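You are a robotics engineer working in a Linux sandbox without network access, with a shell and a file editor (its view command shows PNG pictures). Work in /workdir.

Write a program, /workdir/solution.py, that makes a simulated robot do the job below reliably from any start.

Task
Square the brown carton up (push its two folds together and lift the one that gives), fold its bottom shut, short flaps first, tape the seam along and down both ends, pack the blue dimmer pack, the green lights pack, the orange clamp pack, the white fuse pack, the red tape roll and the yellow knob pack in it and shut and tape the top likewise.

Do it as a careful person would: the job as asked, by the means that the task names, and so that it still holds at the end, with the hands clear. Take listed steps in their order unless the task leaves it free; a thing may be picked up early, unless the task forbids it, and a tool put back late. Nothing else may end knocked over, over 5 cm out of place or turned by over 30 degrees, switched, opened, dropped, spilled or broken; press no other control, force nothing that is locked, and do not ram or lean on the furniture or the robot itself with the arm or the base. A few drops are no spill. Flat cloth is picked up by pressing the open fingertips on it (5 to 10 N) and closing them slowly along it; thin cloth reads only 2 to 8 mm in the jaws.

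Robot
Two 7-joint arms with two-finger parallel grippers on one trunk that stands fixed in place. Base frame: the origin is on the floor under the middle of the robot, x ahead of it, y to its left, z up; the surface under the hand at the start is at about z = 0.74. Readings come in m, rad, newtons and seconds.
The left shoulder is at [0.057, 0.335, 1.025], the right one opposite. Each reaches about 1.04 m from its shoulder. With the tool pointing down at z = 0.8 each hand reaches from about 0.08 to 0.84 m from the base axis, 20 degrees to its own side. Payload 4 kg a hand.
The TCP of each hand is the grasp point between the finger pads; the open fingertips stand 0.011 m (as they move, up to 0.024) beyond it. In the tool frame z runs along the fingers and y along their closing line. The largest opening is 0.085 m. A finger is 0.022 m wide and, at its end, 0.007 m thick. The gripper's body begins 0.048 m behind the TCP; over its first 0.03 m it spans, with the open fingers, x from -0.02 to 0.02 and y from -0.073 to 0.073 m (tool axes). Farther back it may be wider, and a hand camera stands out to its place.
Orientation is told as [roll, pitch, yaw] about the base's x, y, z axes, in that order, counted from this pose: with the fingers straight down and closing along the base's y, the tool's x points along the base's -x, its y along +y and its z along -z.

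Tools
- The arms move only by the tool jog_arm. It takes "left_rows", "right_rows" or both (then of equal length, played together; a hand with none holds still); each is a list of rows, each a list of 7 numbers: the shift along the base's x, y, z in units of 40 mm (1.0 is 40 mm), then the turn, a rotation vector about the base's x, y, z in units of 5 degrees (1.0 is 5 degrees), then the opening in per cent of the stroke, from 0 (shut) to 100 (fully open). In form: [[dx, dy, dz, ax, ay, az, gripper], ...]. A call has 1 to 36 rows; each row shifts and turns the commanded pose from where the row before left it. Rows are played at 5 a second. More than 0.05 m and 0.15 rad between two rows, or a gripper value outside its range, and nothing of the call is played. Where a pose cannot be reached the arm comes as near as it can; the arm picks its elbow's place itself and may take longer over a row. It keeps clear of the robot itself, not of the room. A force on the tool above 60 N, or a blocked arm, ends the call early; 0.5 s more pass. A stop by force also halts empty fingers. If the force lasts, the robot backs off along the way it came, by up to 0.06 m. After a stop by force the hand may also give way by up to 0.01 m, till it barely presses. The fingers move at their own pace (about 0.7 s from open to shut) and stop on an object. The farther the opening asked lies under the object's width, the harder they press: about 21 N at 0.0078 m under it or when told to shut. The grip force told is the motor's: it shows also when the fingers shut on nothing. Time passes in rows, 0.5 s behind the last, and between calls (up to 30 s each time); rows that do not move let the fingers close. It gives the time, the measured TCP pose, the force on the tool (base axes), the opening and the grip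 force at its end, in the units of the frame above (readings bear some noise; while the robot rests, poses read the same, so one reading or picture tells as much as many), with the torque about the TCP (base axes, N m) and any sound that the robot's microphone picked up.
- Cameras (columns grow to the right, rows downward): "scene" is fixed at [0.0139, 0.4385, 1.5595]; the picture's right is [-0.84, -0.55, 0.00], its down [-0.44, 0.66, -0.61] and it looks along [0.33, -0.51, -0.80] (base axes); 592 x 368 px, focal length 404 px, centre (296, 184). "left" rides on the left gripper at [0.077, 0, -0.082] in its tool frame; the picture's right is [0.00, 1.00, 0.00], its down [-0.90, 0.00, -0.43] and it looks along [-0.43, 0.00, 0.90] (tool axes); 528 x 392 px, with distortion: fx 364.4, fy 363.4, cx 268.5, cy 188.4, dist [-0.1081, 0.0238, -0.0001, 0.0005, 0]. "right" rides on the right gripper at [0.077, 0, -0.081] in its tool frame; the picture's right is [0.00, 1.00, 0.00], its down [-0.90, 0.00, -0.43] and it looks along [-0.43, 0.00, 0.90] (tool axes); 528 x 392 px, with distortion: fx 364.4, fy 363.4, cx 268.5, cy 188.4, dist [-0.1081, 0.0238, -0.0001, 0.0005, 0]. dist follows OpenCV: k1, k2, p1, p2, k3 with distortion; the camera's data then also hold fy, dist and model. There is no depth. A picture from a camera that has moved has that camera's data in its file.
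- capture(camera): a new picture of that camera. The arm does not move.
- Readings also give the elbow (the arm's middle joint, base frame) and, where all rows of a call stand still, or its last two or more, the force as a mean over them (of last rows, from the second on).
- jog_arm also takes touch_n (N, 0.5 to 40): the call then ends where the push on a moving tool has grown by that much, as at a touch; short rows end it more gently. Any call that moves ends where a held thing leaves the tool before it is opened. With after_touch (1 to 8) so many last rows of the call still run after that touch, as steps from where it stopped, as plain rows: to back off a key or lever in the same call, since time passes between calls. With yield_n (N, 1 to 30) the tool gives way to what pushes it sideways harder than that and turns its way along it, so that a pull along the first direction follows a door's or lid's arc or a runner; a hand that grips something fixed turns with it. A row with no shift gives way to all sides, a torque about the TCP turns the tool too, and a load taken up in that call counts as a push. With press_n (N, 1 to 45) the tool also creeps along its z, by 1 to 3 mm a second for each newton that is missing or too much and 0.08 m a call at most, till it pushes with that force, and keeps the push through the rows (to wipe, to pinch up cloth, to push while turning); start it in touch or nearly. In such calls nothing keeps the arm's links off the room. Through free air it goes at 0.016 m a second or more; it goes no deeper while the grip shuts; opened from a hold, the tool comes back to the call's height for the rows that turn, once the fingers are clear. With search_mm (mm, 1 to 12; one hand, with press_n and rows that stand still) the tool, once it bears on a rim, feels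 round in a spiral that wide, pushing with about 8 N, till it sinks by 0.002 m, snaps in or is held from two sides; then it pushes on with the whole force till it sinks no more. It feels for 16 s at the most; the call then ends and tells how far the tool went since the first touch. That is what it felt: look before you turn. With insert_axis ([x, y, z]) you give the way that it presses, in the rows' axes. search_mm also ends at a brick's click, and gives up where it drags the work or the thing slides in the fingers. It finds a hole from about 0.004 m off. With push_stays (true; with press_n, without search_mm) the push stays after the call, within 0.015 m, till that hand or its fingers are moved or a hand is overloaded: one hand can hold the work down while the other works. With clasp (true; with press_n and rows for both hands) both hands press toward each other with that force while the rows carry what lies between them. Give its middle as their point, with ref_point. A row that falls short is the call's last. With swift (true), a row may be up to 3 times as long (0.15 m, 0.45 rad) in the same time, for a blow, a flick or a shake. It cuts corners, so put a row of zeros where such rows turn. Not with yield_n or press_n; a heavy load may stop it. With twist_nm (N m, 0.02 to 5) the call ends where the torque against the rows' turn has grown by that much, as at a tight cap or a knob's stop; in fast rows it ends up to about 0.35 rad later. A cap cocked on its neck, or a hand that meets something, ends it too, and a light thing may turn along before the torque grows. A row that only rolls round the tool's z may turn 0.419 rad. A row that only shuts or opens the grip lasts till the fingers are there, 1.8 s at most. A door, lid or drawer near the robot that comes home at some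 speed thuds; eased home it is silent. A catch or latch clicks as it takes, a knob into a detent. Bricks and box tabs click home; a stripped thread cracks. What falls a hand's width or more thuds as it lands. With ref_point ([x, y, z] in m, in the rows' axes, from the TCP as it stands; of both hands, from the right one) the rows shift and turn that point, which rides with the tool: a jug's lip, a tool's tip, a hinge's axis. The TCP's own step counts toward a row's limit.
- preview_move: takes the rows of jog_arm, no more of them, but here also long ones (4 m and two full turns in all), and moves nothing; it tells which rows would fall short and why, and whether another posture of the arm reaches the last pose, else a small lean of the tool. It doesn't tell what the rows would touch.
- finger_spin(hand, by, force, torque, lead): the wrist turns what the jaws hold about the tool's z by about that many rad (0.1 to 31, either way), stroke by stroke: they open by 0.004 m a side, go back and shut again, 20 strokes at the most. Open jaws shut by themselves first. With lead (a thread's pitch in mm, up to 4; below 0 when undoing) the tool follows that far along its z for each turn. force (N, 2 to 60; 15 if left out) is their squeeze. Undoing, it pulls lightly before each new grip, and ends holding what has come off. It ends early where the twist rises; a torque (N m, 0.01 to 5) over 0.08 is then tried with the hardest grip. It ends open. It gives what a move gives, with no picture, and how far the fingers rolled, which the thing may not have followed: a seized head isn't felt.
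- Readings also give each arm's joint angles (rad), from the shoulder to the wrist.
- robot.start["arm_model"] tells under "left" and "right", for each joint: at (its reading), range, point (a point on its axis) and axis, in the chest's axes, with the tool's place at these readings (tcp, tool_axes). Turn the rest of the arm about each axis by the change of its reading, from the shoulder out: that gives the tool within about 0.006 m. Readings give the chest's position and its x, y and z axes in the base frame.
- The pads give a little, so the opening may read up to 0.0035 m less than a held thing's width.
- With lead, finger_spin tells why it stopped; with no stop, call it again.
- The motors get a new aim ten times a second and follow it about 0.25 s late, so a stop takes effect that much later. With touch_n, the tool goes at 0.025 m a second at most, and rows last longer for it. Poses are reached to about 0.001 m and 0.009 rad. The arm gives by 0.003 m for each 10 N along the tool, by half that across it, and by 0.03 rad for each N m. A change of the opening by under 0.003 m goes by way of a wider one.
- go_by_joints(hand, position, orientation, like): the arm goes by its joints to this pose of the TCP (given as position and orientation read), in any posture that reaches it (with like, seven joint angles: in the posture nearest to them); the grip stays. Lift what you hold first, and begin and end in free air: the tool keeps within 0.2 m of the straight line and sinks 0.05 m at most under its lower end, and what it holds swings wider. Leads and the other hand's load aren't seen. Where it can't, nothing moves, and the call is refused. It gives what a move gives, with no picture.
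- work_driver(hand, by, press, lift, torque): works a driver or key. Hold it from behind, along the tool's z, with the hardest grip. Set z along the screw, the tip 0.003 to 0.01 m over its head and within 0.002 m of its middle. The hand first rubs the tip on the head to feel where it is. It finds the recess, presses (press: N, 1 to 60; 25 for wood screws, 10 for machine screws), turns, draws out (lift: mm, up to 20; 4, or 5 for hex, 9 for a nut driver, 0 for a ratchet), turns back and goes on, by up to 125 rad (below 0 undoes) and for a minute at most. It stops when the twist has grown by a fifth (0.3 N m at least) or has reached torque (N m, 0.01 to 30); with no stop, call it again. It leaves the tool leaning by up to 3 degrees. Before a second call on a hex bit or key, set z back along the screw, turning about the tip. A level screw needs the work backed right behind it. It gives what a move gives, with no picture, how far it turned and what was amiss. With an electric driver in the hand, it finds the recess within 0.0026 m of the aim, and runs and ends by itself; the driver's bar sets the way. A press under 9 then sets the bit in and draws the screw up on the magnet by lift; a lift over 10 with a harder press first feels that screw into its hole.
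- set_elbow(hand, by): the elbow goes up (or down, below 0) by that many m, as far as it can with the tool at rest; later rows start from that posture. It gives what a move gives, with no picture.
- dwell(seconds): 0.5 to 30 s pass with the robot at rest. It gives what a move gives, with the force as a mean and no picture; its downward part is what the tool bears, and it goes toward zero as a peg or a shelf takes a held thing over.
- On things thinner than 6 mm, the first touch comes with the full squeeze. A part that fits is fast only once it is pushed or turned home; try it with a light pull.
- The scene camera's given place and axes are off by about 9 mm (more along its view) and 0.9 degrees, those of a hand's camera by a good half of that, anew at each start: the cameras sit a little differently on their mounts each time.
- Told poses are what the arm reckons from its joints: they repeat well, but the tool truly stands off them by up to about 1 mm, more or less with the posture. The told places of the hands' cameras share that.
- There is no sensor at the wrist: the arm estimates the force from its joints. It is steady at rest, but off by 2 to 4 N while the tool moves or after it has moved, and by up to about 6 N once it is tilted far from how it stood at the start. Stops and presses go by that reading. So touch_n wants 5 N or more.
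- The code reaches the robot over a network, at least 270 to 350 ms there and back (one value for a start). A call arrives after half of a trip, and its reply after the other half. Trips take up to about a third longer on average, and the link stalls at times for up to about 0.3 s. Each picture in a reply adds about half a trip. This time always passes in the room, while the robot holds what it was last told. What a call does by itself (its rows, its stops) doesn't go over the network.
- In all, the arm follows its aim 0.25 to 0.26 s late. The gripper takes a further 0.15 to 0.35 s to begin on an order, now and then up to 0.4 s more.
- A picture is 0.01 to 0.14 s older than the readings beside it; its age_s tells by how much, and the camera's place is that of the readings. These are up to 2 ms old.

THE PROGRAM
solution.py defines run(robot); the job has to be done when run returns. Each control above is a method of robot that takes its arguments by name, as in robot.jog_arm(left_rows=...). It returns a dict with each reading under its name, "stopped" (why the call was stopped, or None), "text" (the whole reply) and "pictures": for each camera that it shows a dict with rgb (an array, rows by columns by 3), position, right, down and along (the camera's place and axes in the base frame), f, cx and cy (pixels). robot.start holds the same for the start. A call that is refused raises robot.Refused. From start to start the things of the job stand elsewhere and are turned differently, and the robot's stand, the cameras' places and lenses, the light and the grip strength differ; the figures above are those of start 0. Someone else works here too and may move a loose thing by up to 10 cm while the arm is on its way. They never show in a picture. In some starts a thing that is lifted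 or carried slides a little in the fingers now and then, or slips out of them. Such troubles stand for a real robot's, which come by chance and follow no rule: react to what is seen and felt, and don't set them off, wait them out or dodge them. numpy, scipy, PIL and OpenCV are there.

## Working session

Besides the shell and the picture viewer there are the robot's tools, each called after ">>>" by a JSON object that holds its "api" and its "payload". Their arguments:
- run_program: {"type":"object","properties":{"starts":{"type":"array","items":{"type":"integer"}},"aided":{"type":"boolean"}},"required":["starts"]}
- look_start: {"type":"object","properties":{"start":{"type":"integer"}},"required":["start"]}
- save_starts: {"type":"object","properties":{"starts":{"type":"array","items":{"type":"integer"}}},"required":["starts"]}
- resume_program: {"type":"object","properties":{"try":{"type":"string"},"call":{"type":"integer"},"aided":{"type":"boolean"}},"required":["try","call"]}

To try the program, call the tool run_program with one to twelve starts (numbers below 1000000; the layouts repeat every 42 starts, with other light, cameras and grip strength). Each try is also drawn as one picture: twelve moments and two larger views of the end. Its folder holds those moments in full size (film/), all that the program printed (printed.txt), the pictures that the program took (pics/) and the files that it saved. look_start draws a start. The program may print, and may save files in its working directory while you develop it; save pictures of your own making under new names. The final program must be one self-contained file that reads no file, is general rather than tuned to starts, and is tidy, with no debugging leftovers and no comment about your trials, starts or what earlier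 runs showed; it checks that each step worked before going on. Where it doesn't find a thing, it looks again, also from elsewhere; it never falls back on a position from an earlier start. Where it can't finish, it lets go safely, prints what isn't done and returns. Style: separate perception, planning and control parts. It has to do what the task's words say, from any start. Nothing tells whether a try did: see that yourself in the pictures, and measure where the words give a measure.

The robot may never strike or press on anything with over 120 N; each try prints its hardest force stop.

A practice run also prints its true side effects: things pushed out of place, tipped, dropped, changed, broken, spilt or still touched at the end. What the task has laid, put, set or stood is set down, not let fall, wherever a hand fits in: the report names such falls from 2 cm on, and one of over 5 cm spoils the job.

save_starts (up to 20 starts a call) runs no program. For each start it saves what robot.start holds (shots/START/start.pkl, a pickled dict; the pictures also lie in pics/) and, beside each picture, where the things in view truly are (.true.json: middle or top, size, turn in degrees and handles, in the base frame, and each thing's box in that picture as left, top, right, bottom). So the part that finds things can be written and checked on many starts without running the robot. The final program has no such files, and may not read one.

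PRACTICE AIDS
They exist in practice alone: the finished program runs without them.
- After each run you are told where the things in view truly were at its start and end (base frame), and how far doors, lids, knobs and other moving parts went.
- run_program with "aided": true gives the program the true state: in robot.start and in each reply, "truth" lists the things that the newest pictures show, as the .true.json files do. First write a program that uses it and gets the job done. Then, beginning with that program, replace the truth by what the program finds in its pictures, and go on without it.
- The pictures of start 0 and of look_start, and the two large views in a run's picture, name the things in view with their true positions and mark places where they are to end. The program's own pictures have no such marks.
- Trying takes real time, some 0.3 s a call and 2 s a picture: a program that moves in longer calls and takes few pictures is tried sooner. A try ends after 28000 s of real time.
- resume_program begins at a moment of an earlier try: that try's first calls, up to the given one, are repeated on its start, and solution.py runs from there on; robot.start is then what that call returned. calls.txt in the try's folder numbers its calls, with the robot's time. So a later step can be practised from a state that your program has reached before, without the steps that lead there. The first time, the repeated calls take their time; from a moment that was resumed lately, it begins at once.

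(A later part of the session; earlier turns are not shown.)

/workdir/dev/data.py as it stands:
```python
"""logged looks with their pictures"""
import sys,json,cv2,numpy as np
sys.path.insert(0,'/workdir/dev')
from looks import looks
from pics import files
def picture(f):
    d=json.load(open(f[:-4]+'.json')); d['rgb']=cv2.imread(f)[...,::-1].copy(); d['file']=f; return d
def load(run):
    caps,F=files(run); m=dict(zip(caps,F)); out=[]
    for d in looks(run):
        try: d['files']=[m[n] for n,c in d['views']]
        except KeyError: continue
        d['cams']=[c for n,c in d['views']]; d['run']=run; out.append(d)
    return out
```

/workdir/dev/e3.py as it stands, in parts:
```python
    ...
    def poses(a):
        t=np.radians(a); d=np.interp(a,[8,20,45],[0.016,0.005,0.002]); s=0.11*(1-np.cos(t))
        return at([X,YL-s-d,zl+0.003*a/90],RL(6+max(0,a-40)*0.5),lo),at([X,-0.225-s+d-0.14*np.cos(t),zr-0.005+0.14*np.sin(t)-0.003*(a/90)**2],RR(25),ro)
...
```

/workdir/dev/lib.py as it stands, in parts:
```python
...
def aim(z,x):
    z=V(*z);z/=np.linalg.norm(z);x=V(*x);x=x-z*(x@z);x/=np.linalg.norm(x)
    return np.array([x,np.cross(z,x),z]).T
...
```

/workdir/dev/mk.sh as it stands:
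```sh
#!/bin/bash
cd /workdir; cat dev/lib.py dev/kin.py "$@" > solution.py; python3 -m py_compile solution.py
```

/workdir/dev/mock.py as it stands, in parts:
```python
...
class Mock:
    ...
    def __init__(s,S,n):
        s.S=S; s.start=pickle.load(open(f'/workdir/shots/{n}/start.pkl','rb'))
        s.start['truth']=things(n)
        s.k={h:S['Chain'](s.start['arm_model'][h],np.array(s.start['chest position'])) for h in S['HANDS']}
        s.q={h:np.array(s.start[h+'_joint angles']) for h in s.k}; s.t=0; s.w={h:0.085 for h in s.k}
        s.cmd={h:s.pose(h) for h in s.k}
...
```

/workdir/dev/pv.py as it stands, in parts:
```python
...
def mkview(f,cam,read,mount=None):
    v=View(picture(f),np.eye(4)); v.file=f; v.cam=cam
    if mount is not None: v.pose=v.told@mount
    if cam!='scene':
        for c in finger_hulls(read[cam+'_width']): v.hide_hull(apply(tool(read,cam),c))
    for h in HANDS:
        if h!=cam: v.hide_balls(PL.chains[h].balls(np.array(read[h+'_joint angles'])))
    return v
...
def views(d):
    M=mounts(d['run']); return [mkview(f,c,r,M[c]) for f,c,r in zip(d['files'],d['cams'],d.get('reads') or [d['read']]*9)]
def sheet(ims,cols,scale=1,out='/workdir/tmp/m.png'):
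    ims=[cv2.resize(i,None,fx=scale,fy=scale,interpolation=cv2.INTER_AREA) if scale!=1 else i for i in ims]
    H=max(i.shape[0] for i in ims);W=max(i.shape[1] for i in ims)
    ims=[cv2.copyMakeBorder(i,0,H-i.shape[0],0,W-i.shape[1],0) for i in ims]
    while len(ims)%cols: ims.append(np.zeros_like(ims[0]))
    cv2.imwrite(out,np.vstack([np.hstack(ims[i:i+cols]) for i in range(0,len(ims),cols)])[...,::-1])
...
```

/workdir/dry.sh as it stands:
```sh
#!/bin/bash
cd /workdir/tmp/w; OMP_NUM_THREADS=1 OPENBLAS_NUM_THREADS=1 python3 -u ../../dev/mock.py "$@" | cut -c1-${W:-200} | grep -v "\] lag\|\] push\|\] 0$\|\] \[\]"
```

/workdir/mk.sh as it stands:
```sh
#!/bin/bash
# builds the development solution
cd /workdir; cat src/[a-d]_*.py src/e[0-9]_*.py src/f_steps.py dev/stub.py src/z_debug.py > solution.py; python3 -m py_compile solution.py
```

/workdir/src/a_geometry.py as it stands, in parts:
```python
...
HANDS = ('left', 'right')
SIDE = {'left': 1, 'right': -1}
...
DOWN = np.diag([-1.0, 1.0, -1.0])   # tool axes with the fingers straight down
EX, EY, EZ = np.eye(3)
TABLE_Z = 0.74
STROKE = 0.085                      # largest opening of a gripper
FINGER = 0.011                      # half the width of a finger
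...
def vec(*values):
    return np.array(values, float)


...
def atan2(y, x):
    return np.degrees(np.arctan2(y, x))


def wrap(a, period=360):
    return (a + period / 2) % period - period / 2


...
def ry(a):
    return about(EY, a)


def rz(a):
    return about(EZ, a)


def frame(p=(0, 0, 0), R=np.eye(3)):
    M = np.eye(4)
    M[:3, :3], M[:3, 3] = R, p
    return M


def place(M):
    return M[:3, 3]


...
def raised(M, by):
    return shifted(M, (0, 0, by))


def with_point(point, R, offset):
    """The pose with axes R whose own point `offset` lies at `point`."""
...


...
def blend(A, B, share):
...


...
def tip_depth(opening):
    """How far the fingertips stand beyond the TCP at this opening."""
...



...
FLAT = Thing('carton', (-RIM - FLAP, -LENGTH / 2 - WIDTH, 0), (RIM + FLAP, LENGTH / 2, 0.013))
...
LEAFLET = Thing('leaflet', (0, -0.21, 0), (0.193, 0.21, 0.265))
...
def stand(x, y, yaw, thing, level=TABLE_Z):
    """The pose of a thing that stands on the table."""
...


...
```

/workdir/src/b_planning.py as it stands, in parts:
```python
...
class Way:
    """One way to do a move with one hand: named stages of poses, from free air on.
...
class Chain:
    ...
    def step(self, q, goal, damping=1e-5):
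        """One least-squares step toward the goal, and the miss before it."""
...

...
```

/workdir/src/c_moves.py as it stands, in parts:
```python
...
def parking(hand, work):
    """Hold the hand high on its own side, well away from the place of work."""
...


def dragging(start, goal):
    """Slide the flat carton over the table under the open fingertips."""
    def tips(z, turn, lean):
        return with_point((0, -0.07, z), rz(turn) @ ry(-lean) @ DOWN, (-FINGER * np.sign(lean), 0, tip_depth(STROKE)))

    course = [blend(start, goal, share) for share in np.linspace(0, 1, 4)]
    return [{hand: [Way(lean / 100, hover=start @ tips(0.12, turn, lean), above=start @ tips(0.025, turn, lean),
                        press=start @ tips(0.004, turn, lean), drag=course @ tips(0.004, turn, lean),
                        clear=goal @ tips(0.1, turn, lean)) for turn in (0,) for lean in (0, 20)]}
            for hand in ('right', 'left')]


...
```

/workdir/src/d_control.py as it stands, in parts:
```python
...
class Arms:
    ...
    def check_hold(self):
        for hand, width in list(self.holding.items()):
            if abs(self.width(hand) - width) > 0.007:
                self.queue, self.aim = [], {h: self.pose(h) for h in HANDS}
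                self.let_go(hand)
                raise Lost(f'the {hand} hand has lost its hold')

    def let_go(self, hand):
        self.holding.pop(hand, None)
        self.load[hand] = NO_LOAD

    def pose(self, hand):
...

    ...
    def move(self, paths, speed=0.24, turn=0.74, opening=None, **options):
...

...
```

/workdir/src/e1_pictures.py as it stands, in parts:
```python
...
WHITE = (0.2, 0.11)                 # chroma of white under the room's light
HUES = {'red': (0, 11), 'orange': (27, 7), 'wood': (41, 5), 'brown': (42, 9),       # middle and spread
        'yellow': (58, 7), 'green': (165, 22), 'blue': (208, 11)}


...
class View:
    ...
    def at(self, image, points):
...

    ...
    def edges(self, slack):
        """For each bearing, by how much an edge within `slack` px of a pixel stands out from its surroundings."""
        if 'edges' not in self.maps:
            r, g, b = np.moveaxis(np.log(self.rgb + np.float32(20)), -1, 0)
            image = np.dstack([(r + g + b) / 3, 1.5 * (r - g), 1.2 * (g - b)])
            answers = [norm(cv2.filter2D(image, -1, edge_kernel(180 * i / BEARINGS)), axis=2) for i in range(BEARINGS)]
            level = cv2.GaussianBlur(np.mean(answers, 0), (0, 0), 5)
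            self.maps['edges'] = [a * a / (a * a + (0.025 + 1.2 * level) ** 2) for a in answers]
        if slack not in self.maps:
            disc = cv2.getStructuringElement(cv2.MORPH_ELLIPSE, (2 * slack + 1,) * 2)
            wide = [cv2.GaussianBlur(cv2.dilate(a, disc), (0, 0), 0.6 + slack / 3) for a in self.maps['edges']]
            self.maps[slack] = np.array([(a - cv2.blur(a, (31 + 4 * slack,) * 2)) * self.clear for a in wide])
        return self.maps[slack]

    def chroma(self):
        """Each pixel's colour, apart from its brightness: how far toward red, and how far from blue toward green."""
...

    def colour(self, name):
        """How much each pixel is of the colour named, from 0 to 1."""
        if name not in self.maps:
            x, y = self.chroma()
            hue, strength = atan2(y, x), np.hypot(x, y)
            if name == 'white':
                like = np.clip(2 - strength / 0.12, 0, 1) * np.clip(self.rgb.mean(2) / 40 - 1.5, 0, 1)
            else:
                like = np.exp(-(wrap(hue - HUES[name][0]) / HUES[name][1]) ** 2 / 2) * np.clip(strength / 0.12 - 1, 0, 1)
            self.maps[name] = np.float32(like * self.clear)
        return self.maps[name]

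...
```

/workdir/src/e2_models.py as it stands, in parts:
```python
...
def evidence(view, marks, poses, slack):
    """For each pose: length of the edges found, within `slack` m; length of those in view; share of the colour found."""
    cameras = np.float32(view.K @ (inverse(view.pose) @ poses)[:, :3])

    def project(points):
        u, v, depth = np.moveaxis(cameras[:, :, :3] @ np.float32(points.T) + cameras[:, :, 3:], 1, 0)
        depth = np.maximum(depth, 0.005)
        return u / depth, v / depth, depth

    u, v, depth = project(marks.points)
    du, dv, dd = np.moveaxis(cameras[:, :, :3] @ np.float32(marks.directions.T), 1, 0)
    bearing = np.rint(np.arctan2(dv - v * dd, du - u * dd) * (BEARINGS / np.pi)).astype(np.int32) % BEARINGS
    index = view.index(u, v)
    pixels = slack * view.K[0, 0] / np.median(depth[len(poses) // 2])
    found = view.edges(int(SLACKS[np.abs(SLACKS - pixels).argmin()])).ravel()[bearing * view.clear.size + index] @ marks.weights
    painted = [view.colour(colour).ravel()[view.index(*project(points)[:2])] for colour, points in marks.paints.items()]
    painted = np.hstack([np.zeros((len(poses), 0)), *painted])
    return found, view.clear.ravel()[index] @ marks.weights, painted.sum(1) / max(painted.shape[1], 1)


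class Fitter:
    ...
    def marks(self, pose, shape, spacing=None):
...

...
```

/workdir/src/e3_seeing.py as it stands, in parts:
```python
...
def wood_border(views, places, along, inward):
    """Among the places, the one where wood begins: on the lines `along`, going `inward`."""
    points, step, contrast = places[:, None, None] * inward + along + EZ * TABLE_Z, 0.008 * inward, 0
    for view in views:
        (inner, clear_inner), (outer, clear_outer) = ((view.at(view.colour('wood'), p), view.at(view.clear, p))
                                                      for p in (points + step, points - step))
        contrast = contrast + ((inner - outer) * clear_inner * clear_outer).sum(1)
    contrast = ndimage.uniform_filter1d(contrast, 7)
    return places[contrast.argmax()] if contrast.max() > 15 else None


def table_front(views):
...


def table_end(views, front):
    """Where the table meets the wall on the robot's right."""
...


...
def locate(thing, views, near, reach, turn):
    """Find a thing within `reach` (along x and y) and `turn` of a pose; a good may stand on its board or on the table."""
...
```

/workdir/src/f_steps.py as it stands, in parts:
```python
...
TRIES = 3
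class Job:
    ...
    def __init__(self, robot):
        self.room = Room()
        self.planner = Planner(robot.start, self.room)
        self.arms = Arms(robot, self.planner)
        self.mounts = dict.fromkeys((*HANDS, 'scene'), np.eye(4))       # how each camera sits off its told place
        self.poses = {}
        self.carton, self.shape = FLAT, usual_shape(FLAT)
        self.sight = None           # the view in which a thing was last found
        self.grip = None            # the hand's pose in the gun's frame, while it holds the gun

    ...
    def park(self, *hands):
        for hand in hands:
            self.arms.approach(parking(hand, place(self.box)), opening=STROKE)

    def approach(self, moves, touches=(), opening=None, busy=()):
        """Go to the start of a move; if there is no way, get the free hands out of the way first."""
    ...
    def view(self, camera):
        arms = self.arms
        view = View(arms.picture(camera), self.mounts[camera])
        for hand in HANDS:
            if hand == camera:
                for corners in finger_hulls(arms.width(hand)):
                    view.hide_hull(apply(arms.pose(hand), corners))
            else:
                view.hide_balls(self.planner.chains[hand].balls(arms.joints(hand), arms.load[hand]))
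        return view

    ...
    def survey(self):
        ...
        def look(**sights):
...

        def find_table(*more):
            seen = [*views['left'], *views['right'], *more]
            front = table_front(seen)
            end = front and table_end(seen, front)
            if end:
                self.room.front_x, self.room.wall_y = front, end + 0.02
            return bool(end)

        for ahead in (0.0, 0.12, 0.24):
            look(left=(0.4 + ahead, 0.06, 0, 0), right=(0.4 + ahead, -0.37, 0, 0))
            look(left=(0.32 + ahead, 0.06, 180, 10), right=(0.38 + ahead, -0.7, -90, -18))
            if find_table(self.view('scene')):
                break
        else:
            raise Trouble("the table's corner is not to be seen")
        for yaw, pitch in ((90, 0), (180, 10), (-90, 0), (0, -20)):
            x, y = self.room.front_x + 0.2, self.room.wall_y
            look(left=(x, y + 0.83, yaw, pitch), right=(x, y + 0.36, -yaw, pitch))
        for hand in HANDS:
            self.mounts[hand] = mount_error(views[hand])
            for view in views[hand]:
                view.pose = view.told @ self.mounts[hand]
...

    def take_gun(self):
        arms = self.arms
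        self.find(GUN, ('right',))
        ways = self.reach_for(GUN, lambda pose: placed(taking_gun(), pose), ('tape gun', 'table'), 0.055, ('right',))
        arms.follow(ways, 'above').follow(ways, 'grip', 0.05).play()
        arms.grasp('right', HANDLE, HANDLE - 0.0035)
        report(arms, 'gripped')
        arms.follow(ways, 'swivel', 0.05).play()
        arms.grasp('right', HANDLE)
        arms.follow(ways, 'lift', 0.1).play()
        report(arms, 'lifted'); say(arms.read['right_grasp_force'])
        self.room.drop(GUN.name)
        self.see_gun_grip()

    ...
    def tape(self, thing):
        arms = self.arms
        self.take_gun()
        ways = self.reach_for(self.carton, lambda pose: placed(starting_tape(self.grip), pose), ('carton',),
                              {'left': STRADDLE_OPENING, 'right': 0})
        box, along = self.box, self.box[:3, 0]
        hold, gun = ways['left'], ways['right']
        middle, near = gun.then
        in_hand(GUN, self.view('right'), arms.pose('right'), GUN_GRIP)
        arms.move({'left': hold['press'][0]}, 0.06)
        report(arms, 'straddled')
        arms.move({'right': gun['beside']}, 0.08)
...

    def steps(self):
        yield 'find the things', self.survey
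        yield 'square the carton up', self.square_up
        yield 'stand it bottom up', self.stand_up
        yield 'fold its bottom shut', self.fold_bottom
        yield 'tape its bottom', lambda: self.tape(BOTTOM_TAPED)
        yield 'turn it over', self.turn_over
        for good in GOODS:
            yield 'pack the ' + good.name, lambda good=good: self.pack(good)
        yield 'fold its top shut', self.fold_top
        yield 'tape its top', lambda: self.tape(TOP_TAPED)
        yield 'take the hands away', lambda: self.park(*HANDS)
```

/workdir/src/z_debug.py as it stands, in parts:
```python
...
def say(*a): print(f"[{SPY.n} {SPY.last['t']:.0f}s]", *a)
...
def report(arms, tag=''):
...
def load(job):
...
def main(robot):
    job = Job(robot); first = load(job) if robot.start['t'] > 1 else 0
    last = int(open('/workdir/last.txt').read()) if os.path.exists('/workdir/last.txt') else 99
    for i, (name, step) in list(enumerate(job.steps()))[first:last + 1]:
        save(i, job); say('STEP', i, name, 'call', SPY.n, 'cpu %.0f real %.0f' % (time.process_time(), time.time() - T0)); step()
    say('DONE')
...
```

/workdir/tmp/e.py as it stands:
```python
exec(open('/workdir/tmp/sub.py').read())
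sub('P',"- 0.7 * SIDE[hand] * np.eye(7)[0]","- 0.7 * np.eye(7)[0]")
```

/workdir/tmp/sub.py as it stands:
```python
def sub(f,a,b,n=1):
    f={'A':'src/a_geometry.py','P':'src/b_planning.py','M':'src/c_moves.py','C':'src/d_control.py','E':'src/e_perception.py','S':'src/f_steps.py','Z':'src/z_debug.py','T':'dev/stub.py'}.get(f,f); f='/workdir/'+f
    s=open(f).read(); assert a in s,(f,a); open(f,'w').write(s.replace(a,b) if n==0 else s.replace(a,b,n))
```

View /workdir/tmp/m.png

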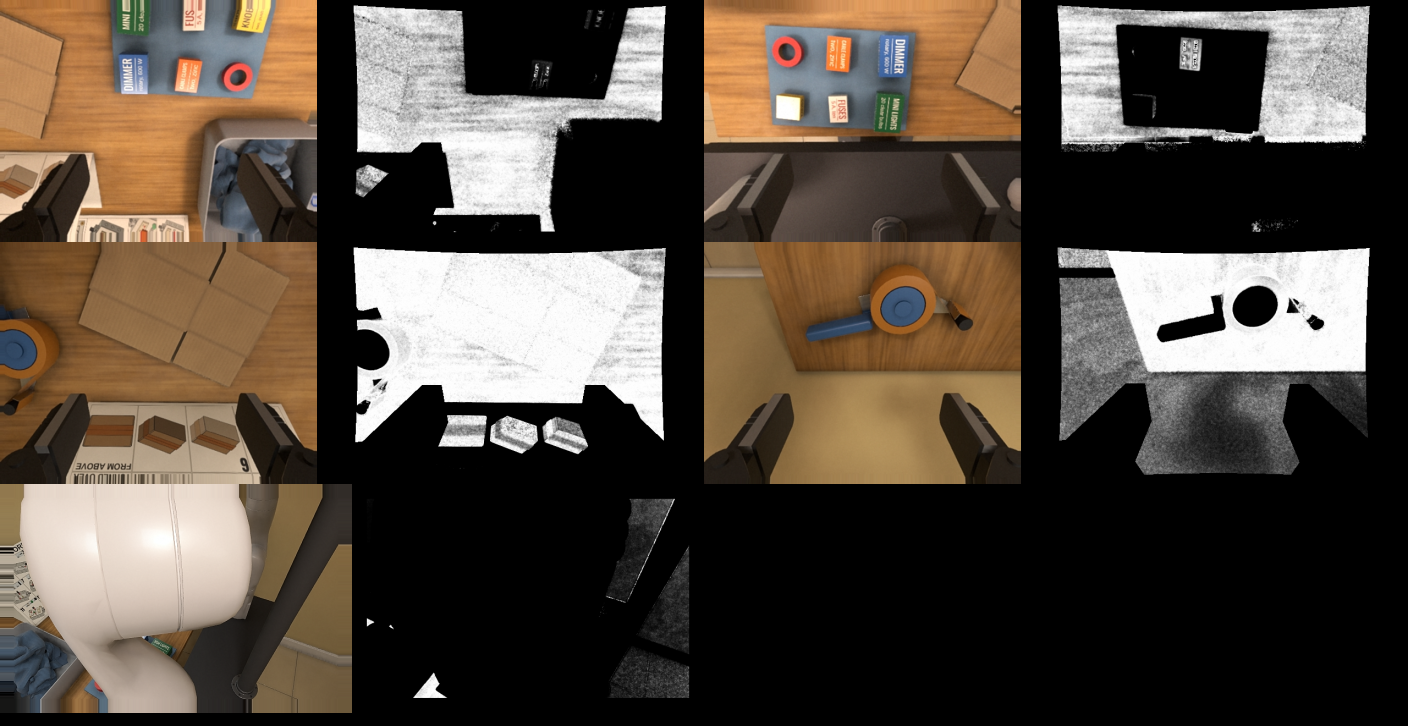

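```bash
cd /workdir; cat > tmp/ed1.py <<'EOF'
exec(open('/workdir/tmp/sub.py').read())
E1,E2,E3='src/e1_pictures.py','src/e2_models.py','src/e3_seeing.py'
sub(E1,'''        """For each bearing, by how much an edge within `slack` px of a pixel stands out from its surroundings."""''','''        """For each bearing, by how many per cent an edge within `slack` px of a pixel stands out from its surroundings."""''')
sub(E1,'''[a * a / (a * a + (0.025 + 1.2 * level) ** 2) for a in answers]''','''[np.uint8(100 * a * a / (a * a + (0.025 + 1.2 * level) ** 2) + 0.5) for a in answers]''')
sub(E1,'''            wide = [cv2.GaussianBlur(cv2.dilate(a, disc), (0, 0), 0.6 + slack / 3) for a in self.maps['edges']]
            self.maps[slack] = np.array([(a - cv2.blur(a, (31 + 4 * slack,) * 2)) * self.clear for a in wide])''',
'''            wide = (cv2.GaussianBlur(np.float32(cv2.dilate(a, disc)), (0, 0), 0.6 + slack / 3) for a in self.maps['edges'])
            self.maps[slack] = np.array([np.int8(np.rint((a - cv2.blur(a, (31 + 4 * slack,) * 2)) * self.clear)) for a in wide])''')
sub(E2,'''[bearing * view.clear.size + index] @ marks.weights''','''[bearing * view.clear.size + index] @ marks.weights / 100''')
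sub(E3,'''    points, step, contrast = places[:, None, None] * inward + along + EZ * TABLE_Z, 0.008 * inward, 0
    for view in views:
        (inner, clear_inner), (outer, clear_outer) = ((view.at(view.colour('wood'), p), view.at(view.clear, p))
                                                      for p in (points + step, points - step))
        contrast = contrast + ((inner - outer) * clear_inner * clear_outer).sum(1)
    contrast = ndimage.uniform_filter1d(contrast, 7)
    return places[contrast.argmax()] if contrast.max() > 15 else None
''','''    def wood_and_clear(*steps):
        points = (places + vec(*steps)[:, None])[..., None, None] * inward + along + EZ * TABLE_Z
        return np.array([[view.at(view.colour('wood'), points) for view in views], [view.at(view.clear, points) for view in views]])

    def share(*steps):
        wood, clear = wood_and_clear(*steps).sum((1, 2, 4))
        return wood / np.maximum(clear, 1)

    wood, clear = wood_and_clear(0.008, -0.008)
    contrast = ndimage.uniform_filter1d(((wood[:, 0] - wood[:, 1]) * clear.prod(1)).sum((0, 2)), 7)
    contrast *= share(0.015, 0.03, 0.045) - share(-0.015, -0.04, -0.07, -0.1) > 0.25
    return places[contrast.argmax()] if contrast.max() > 15 else None
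''')
sub('S','''            self.arms.approach(parking(hand, place(self.box)), opening=STROKE)''','''            self.arms.approach(parking(hand, place(self.poses.get('carton', frame()))), opening=STROKE)''')
sub('S','''            look(left=(0.32 + ahead, 0.06, 180, 10), right=(0.38 + ahead, -0.7, -90, -18))
            if find_table(self.view('scene')):
''','''            look(left=(0.32 + ahead, 0.06, 180, 10), right=(0.38 + ahead, -0.7, -90, -18))
            look(right=(0.32 + ahead, -0.42, 180, 10))
            if find_table():
''')
sub('S','''            for hand in HANDS:
                if both or''','''            for hand in moves:
                if both or''')
sub('S','''        def find_table(*more):
            seen = [*views['left'], *views['right'], *more]''','''        def find_table():
            seen = views['left'] + views['right']''')
sub('S','''dict.fromkeys((*HANDS, 'scene'), np.eye(4))       #''','''dict.fromkeys(HANDS, np.eye(4))       #''')
sub('M','''    """Slide the flat carton over the table under the open fingertips."""
    def tips(z, turn, lean):
        return with_point((0, -0.07, z), rz(turn) @ ry(-lean) @ DOWN, (-FINGER * np.sign(lean), 0, tip_depth(STROKE)))

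    course = [blend(start, goal, share) for share in np.linspace(0, 1, 4)]
    return [{hand: [Way(lean / 100, hover=start @ tips(0.12, turn, lean), above=start @ tips(0.025, turn, lean),
                        press=start @ tips(0.004, turn, lean), drag=course @ tips(0.004, turn, lean),
                        clear=goal @ tips(0.1, turn, lean)) for turn in (0,) for lean in (0, 20)]}
            for hand in ('right', 'left')]
''','''    """Slide the flat carton over the table under the open fingertips of both hands; failing that, of one."""
    def way(y, lean, cost):
        def tips(z):
            return with_point((0, y, z), ry(-lean) @ DOWN, (-FINGER * np.sign(lean), 0, tip_depth(STROKE)))

        return Way(cost + lean / 100, hover=start @ tips(0.12), above=start @ tips(0.025), press=start @ tips(0.004),
                   drag=course @ tips(0.004), clear=goal @ tips(0.1))

    course = [blend(start, goal, share) for share in np.linspace(0, 1, 4)]
    return [{hand: [way(y, lean, cost) for lean in (0, 20)] for hand, y in spots.items()}
            for cost, spots in ((0, {'left': 0.04, 'right': -0.18}), (12, {'right': -0.07}), (12, {'left': -0.07}))]
''')
EOF
python3 tmp/ed1.py; ./mk.sh; cat > tmp/p13.py <<'EOF'
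exec(open('/workdir/dev/pv.py').read())
import resource
for run in sys.argv[1:]:
  for d in [d for d in load(run) if d['kind']=='bench']:
    V=[mkview(f,c,r) for f,c,r in zip(d['files'],d['cams'],d['reads']) if c!='scene']
    f=table_front(V); print(run,len(V),f,f and table_end(V,f))
t=time.time();d=[d for d in load('051_start50') if d['kind']=='find'][0]; V=views(d); print(locate(LEAFLET,V,d['near'],d['reach'],d['turn'])[2:], locate(FLAT,V,stand(.4,-.1,0,FLAT),(.12,.2),40)[2:])
print(resource.getrusage(0).ru_maxrss/1e3,'MB',time.time()-t)
EOF
python3 tmp/p13.py 051_start4{4,5,6,7,8,9} 051_start5{0,1} 050_start{19,26}; cat dev/layouts.py
```

```text
051_start44 4 0.29600000000000015 -0.7919999999999998
051_start44 12 0.29800000000000015 -0.7959999999999998
051_start45 4 0.29600000000000015 -0.8839999999999999
051_start45 12 0.30000000000000016 -0.8839999999999999
"""Start truth of every layout, from whatever runs have shown; the rest nominal."""
import json,glob,pickle,numpy as np
def things(n):
    T={}
    for f in glob.glob(f'/workdir/runs/*_start*/looks.pkl'):
        if int(f.split('start')[1].split('/')[0])%42==n%42:
            d=pickle.load(open(f,'rb'))
            if d['kind']=='bench': T.update(d['truth'])
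    for f in glob.glob(f'/workdir/runs/034_start{n}/truth.json'): T.update(json.load(open(f)))
    for f in glob.glob(f'/workdir/shots/{n}/pics/*.true.json'): T.update({t['name']:t for t in json.load(open(f))['things']})
    if 'carton leaflet' in T: d=np.array(T['carton leaflet']['centre'][:2])-(0.66,-0.195)
    else: d=np.array(T['goods board']['centre'][:2])-(0.39,0.14) if n not in (3,33) else {3:(0.1,-0.15),33:(0.05,-0.1)}[n]
    d=np.round(np.array(d)/0.05)*0.05
    for name,c,yaw in (('carton leaflet',(0.66,-0.195,0.873),-90),('goods board',(0.39,0.14,0.745),-90),('brown carton',(0.37,-0.125,0.742),-90),('blue tape gun',(0.41,-0.525,0.769),0),('white fuse pack',(0.39,0.086,0.762),-90),('red tape roll',(0.292,0.192,0.76),0),('yellow knob pack',(0.292,0.086,0.765),0)):
        T.setdefault(name,dict(name=name,centre=[c[0]+d[0],c[1]+d[1],c[2]],yaw=yaw,tilt=0))
    return list(T.values())Traceback (most recent call last):
  File "/workdir/tmp/p13.py", line 4, in <module>
    for d in [d for d in load(run) if d['kind']=='bench']:
                         ~~~~^^^^^
  File "/workdir/dev/data.py", line 9, in load
    caps,F=files(run); m=dict(zip(caps,F)); out=[]
           ~~~~~^^^^^
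  File "/workdir/dev/pics.py", line 6, in files
    calls=[l.split() for l in open(f'/workdir/runs/{run}/calls.txt') if l[0].isdigit()]
                              ~~~~^^^^^^^^^^^^^^^^^^^^^^^^^^^^^^^^^^
FileNotFoundError: [Errno 2] No such file or directory: '/workdir/runs/051_start46/calls.txt'
```

```bash
cd /workdir; ls runs/051_start4{6,7,8}; python3 tmp/p13.py 051_start49 051_start50 050_start{19,26} 2>&1 | tail -12; (for n in 19 26 50 49; do timeout 200 ./dry.sh $n > tmp/dry_$n.txt 2>&1 & done; wait); for n in 19 26 ; do grep -v STEP tmp/dry_$n.txt | head -12; done
```

```text
runs/051_start46:
ck_0.pkl
log.txt
looks.pkl
out.txt
pics
printed.txt
solution.py

runs/051_start47:
calls.txt
ck_0.pkl
ck_1.pkl
film
film.png
log.txt
looks.pkl
out.txt
pics
printed.txt
solution.py

runs/051_start48:
ck_0.pkl
log.txt
looks.pkl
out.txt
pics
printed.txt
solution.py
051_start49 4 0.4320000000000003 -0.8379999999999999
051_start49 12 0.1920000000000001 -0.8379999999999999
051_start50 4 0.2520000000000001 -0.7359999999999998
051_start50 12 0.2540000000000001 -0.7339999999999998
050_start19 4 0.1980000000000001 -0.7459999999999998
050_start19 12 0.1960000000000001 -0.7479999999999998
050_start26 4 0.29800000000000015 -0.6919999999999997
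050_start26 12 0.29600000000000015 -0.6939999999999997
(np.float64(0.38519140100812205), np.float64(0.5739637542878843), np.float64(0.5668540761957872)) (np.float64(0.4241143095710936), np.float64(1.0584386535637127), np.float64(0.943579517869379))
281.888 MB 5.4871437549591064
===== 19
[22 37s]   spot lay_ready 0.0s [ 0.37  -0.125] 0 0.0 [0. 0.]
[32 70s]   spot station 6.8s [ 0.418 -0.119] 45 0.8 [1.2 0.  0.  0.  0.  0. ]
[32 70s]   spot stand_up 4.1s [ 0.318 -0.169] 85 0.0 [0.7 0.1]
[103 238s] elbow [0.0188] [0.0188]
[105 248s] elbow [0.1278] [-0.0206]
[122 288s] seam 1
[122 288s]   plan tape check_tape 0.0s cost 100.0 []
[124 291s] tape 1 1 0.05
[126 298s] tape -1 1 0.05
[126 298s]   spot turn_over 6.0s [ 0.378 -0.094] -5 0.0 [0.1 0.4]
[126 298s]   plan turn_over carry 1.4s cost 9.8 [('l', '4.2', 1, 0, 1), ('r', '5.6', 1, 1, 1)]
===== 26
[25 49s]   spot lay_ready 0.2s [ 0.448 -0.064] 0 0.0 [0.6 0. ]
[35 71s]   spot lay_ready 0.0s [ 0.448 -0.064] 0 0.0 [0. 0.]
[45 104s]   spot station 3.8s [ 0.438 -0.094] 40 0.4 [1.1 0.  0.  0.  0.  0. ]
[45 104s]   spot stand_up 3.3s [ 0.438 -0.094] 85 0.0 [0.3 0.4]
[112 259s] elbow [0.1442] [0.1442]
[114 269s] elbow [0.0012] [0.]
[130 306s] seam 1
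[130 306s]   plan tape check_tape 0.0s cost 100.0 []
[135 316s] tape 1 1 0.05
  MOCK left miss 0.022 margin 0.27
[137 319s] tape -1 1 0.05
```

```bash
cd /workdir; sed -i 's/contrast \*= share(0.015, 0.03, 0.045) - share(-0.015, -0.04, -0.07, -0.1) > 0.25/contrast *= share(0.015, 0.03, 0.045) > 1.7 * share(-0.015, -0.04, -0.07, -0.1)/' src/e3_seeing.py; ./mk.sh; python3 tmp/p13.py 051_start4{4,5,7,9} 051_start50 050_start{19,26} 2>&1 | tail -16; tail -n 2 tmp/dry_{19,26,49,50}.txt; head -5 tmp/dry_50.txt
```

```text
051_start44 4 0.29600000000000015 -0.7919999999999998
051_start44 12 0.29800000000000015 -0.7959999999999998
051_start45 4 0.29600000000000015 -0.8839999999999999
051_start45 12 0.30000000000000016 -0.8839999999999999
051_start47 4 0.2080000000000001 -0.7919999999999998
051_start47 12 0.2060000000000001 -0.7939999999999998
051_start49 4 0.19000000000000009 -0.8379999999999999
051_start49 12 0.1920000000000001 -0.8379999999999999
051_start50 4 0.2520000000000001 -0.7359999999999998
051_start50 12 0.2540000000000001 -0.7339999999999998
050_start19 4 0.1980000000000001 -0.7459999999999998
050_start19 12 0.1960000000000001 -0.7479999999999998
050_start26 4 0.18000000000000008 -0.6919999999999997
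050_start26 12 0.29600000000000015 -0.6939999999999997
(np.float64(0.38519140100812205), np.float64(0.5739637542878843), np.float64(0.5668540761957872)) (np.float64(0.4241143095710936), np.float64(1.0584386535637127), np.float64(0.943579517869379))
282.088 MB 4.3480224609375
==> tmp/dry_19.txt <==
[290 678s] STEP 14 take the hands away call 290 cpu 86 real 87
[292 685s] DONE

==> tmp/dry_26.txt <==
[300 693s] STEP 14 take the hands away call 300 cpu 80 real 80
[302 702s] DONE

==> tmp/dry_49.txt <==
FileNotFoundError: [Errno 2] No such file or directory: '/workdir/shots/49/start.pkl'
===== 49

==> tmp/dry_50.txt <==
FileNotFoundError: [Errno 2] No such file or directory: '/workdir/shots/50/start.pkl'
===== 50
Traceback (most recent call last):
  File "/workdir/tmp/w/../../dev/mock.py", line 42, in <module>
    S={}; exec(compile(open(os.environ.get('SOL','/workdir/solution.py')).read(),'solution.py','exec'),S); print('=====',n); S['run'](Mock(S,int(n)))
                                                                                                                                      ~~~~^^^^^^^^^^
  File "/workdir/tmp/w/../../dev/mock.py", line 9, in __init__
```

```bash
cd /workdir; cat > tmp/p14.py <<'EOF'
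exec(open('/workdir/dev/pv.py').read())
ims=[]
for run in sys.argv[1:]:
  d=[d for d in load(run) if d['kind']=='bench'][0]
  V=[mkview(f,c,r) for f,c,r in zip(d['files'],d['cams'],d['reads']) if c!='scene']
  for v in V[1:2]+V[3:]: ims+=[v.rgb,np.uint8(255*np.dstack([v.colour('wood')]*3))]
sheet(ims,4,0.5)
EOF
python3 tmp/p14.py 050_start26 051_start50 051_start45
```

```text
(no output)
```

View /workdir/tmp/m.png

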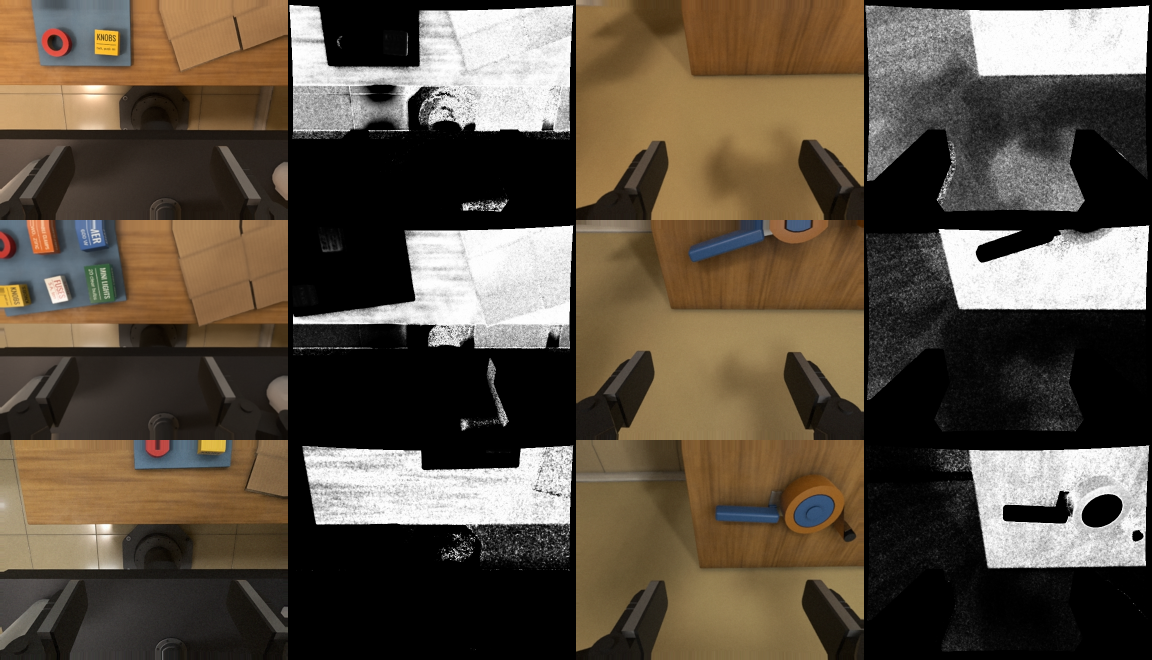

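```bash
cd /workdir; cat > tmp/p15.py <<'EOF'
exec(open('/workdir/dev/pv.py').read())
for run,f,e in (('050_start26',.297,-.693),('051_start50',.253,-.735),('051_start45',.298,-.884),('051_start44',.297,-.794),('051_start47',.207,-.793),('051_start49',.191,-.838),('050_start19',.197,-.746)):
  d=[d for d in load(run) if d['kind']=='bench'][-1]
  V=[mkview(f_,c,r) for f_,c,r in zip(d['files'],d['cams'],d['reads']) if c!='scene']
  def stat(xs,ys,cam):
    P=np.array([(x,y,TABLE_Z) for x in xs for y in ys]); X=[];Y=[]
    for v in V:
      if v.cam!=cam: continue
      c=v.at(v.clear,P)>0; x,y=(v.at(a,P)[c] for a in v.chroma()); X+=list(x);Y+=list(y)
    if len(X)<5: return '      -       '
    X,Y=np.array(X),np.array(Y); return 'h%3.0f s%.2f±%.2f'%(np.median(atan2(Y,X)),np.median(np.hypot(X,Y)),np.subtract(*np.percentile(np.hypot(X,Y),(84,16)))/2)
  print(run,*[c[0]+' table '+stat(f+np.arange(.005,.02,.003),np.arange(-.6,.4,.01),c)+' floor '+stat(f-np.arange(.005,.04,.003),np.arange(-.6,.4,.01),c) for c in HANDS],'wall',stat(f+np.arange(.02,.4,.01),e-np.arange(.005,.04,.005),'right'))
EOF
python3 tmp/p15.py
```

```text
050_start26 l table h 39 s0.67±0.08 floor h 44 s0.26±0.21 r table h 40 s0.61±0.06 floor h 46 s0.32±0.16 wall h 49 s0.38±0.02
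051_start50 l table h 40 s0.61±0.13 floor h 47 s0.21±0.19 r table h 41 s0.53±0.08 floor h 51 s0.19±0.05 wall h 54 s0.27±0.02
051_start45 l table h 43 s0.49±0.10 floor h 56 s0.14±0.12 r table h 43 s0.44±0.13 floor h 56 s0.18±0.11 wall h 57 s0.27±0.02
051_start44 l table h 43 s0.55±0.10 floor h 57 s0.18±0.17 r table h 41 s0.60±0.06 floor h 47 s0.28±0.14 wall h 50 s0.35±0.02
051_start47 l table h 42 s0.56±0.14 floor h 50 s0.07±0.06 r table h 38 s0.52±0.14 floor h 40 s0.21±0.17 wall h 46 s0.36±0.03
051_start49 l table h 38 s0.55±0.18 floor h 21 s0.08±0.06 r table h 41 s0.64±0.19 floor h 46 s0.29±0.14 wall h 49 s0.36±0.03
050_start19 l table h 41 s0.65±0.09 floor h 49 s0.06±0.08 r table h 40 s0.64±0.07 floor h 41 s0.11±0.15 wall h 47 s0.39±0.02
```

```bash
cd /workdir; cat > tmp/ed2.py <<'EOF'
exec(open('/workdir/tmp/sub.py').read())
E1,E2,E3='src/e1_pictures.py','src/e2_models.py','src/e3_seeing.py'
sub(E1,'''                like = np.exp(-(wrap(hue - HUES[name][0]) / HUES[name][1]) ** 2 / 2) * np.clip(strength / 0.12 - 1, 0, 1)
''','''                middle, scatter, dull, full = HUES[name]
                like = np.exp(-(wrap(hue - middle) / scatter) ** 2 / 2) * np.clip((strength - dull) / (full - dull), 0, 1)
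''')
sub(E1,'''HUES = {'red': (0, 11), 'orange': (27, 7), 'wood': (41, 5), 'brown': (42, 9),       # middle and spread
        'yellow': (58, 7), 'green': (165, 22), 'blue': (208, 11)}
''','''HUES = {                            # middle and spread of the hue; strengths at which it begins to count, and counts fully
    'red': (0, 11, 0.12, 0.24), 'orange': (27, 7, 0.12, 0.24), 'wood': (41, 6, 0.3, 0.5), 'brown': (42, 9, 0.12, 0.24),
    'yellow': (58, 7, 0.12, 0.24), 'green': (165, 22, 0.12, 0.24), 'blue': (208, 11, 0.12, 0.24)}
''')
EOF
python3 tmp/ed2.py; sed -i 's/^t=time.time();d=/exit();d=/' tmp/p13.py; ./mk.sh; python3 tmp/p13.py 051_start4{4,5,7,9} 051_start50 050_start{19,26} 2>&1 | tail -16; sed -i "s#shots/{n}/start.pkl#shots/{n%42}/start.pkl#" dev/mock.py; sed -i "s#shots/{n}/pics#shots/{n%42}/pics#" dev/layouts.py; echo 1 > last.txt; ./dry.sh 50 49 45 46; rm last.txt
```

```text
051_start44 4 0.29600000000000015 -0.7919999999999998
051_start44 12 0.29800000000000015 -0.7959999999999998
051_start45 4 0.29600000000000015 -0.8819999999999999
051_start45 12 0.30000000000000016 -0.8839999999999999
051_start47 4 0.2080000000000001 -0.7919999999999998
051_start47 12 0.2060000000000001 -0.7919999999999998
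051_start49 4 0.2000000000000001 -0.8379999999999999
051_start49 12 0.2000000000000001 -0.8379999999999999
051_start50 4 0.2520000000000001 -0.7359999999999998
051_start50 12 0.2540000000000001 -0.7339999999999998
050_start19 4 0.2000000000000001 -0.7459999999999998
050_start19 12 0.1980000000000001 -0.7479999999999998
050_start26 4 0.30000000000000016 -0.6899999999999997
050_start26 12 0.29800000000000015 -0.6939999999999997
===== 50
[0 0s] STEP 0 find the things call 0 cpu 0 real 0
[20 35s] STEP 1 square the carton up call 20 cpu 1 real 1
  MOCK left miss 0.026 margin 0.65
[22 38s]   spot lay_ready 0.1s [ 0.398 -0.159] 0 0.0 [0.6 0. ]
[32 56s]   spot lay_ready 0.0s [ 0.398 -0.159] 0 0.0 [0. 0.]
[42 89s] DONE
===== 49
[0 0s] STEP 0 find the things call 0 cpu 3 real 0
[21 41s] STEP 1 square the carton up call 21 cpu 4 real 1
[23 43s]   spot lay_ready 0.1s [ 0.348 -0.274] 0 0.0 [0.6 0. ]
[23 43s]   plan square_up lay_ready 0.1s cost 15.1 [('r', '13.8', 0, 0, 1)]
[23 43s]   plan square_up lay_ready 1.0s cost 100.0 []
[32 62s]   spot lay_ready 0.0s [ 0.348 -0.274] 0 0.0 [0. 0.]
[42 93s] DONE
===== 45
[0 0s] STEP 0 find the things call 0 cpu 11 real 0
[20 34s] STEP 1 square the carton up call 20 cpu 12 real 1
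[22 40s]   spot lay_ready 0.2s [ 0.498 -0.279] 0 0.0 [0.6 0. ]
[34 63s]   spot lay_ready 0.0s [ 0.498 -0.279] 0 0.0 [0. 0.]
[48 107s] DONE
===== 46
[0 0s] STEP 0 find the things call 0 cpu 14 real 0
[23 42s] STEP 1 square the carton up call 23 cpu 15 real 1
[25 49s]   spot lay_ready 0.1s [ 0.398 -0.174] 0 0.0 [0.6 0. ]
[35 70s]   spot lay_ready 0.0s [ 0.398 -0.174] 0 0.0 [0. 0.]
[45 103s] DONE
```

```bash
cd /workdir; cat > tmp/ed3.py <<'EOF'
exec(open('/workdir/tmp/sub.py').read())
sub('M','''    def way(y, lean, cost):
        def tips(z):
            return with_point((0, y, z), ry(-lean) @ DOWN,''','''    def way(y, turn, lean, cost):
        def tips(z):
            return with_point((0, y, z), rz(turn) @ ry(-lean) @ DOWN,''')
sub('M','''[way(y, lean, cost) for lean in (0, 20)] for hand''','''[way(y, turn * SIDE[hand], lean, cost) for turn, lean in ((0, 0), (0, 20), (-50, 20), (-90, 20))] for hand''')
EOF
python3 tmp/ed3.py; ./mk.sh; echo 1 > last.txt; ./dry.sh 49 7 | grep -v STEP;  WHY=1 ./dry.sh 49 | head -30; rm last.txt
```

```text
===== 49
[23 43s]   spot lay_ready 0.1s [ 0.348 -0.274] 0 0.0 [0.6 0. ]
[23 43s]   plan square_up lay_ready 0.1s cost 14.5 [('r', '14.4', 3, 0, 1)]
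[23 43s]   plan square_up lay_ready 0.3s cost 15.4 [('l', '13.5', 3, 0, 1)]
[30 55s]   spot lay_ready 0.0s [ 0.348 -0.274] 0 0.0 [0. 0.]
[43 96s] DONE
===== 7
[23 43s]   spot lay_ready 0.1s [ 0.348 -0.274] 0 0.0 [0.6 0. ]
[23 43s]   plan square_up lay_ready 0.2s cost 14.5 [('r', '14.4', 3, 0, 1)]
[23 43s]   plan square_up lay_ready 0.3s cost 15.4 [('l', '13.5', 3, 0, 1)]
[30 55s]   spot lay_ready 0.0s [ 0.348 -0.274] 0 0.0 [0. 0.]
[43 96s] DONE
===== 49
[0 0s] STEP 0 find the things call 0 cpu 0 real 0
[21 41s] STEP 1 square the carton up call 21 cpu 2 real 1
[23 43s]   spot lay_ready 0.1s [ 0.348 -0.274] 0 0.0 [0.6 0. ]
[23 43s]   plan square_up lay_ready 0.2s cost 14.5 [('r', '14.4', 3, 0, 1)]
[23 43s]   plan square_up lay_ready 0.3s cost 15.4 [('l', '13.5', 3, 0, 1)]
[30 55s]   spot lay_ready 0.0s [ 0.348 -0.274] 0 0.0 [0. 0.]
[43 96s] DONE
```

```bash
cd /workdir; cat > tmp/ed4.py <<'EOF'
exec(open('/workdir/tmp/sub.py').read())
sub('S','''    def steps(self):
''','''    # -------- the whole job

    def draw_back(self):
        """Lift the hands straight off the work."""
        arms = self.arms
        arms.forget_queue()
        low = [hand for hand in HANDS if place(arms.aim[hand])[2] < TABLE_Z + 0.26]
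        if low:
            arms.move({hand: raised(arms.aim[hand], 0.1) for hand in low}, 0.1)

    def do(self, step):
        """Do a step; after a mishap, take it up again."""
        for attempt in range(1, TRIES + 1):
            try:
                return step()
            except Trouble as trouble:
                say('TROUBLE', trouble, [f.name for f in traceback.extract_tb(trouble.__traceback__)][2:]); report(self.arms)
                self.draw_back()
                if attempt == TRIES:
                    raise

    def steps(self):
''')
sub('C','''                self.queue, self.aim = [], {h: self.pose(h) for h in HANDS}
                self.let_go(hand)''','''                self.forget_queue()
                self.let_go(hand)''')
sub('C','''    def let_go(self, hand):''','''    def forget_queue(self):
        self.queue, self.aim = [], {h: self.pose(h) for h in HANDS}

    def let_go(self, hand):''')
sub('Z',"""time.time() - T0)); step()""","""time.time() - T0)); job.do(step) if name.startswith('pack') else step()""")
sub('S','''    def take_gun(self):
        arms = self.arms
''','''    def take_gun(self):
        arms = self.arms
''')
sub('S','''        self.take_gun()
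''','''        self.do(self.take_gun)
''')
EOF
python3 tmp/ed4.py; ./mk.sh; ./dry.sh 19 | tail -3
```

```text
[290 678s] tape -1 1 0.05
[290 678s] STEP 14 take the hands away call 290 cpu 79 real 79
[292 685s] DONE
```

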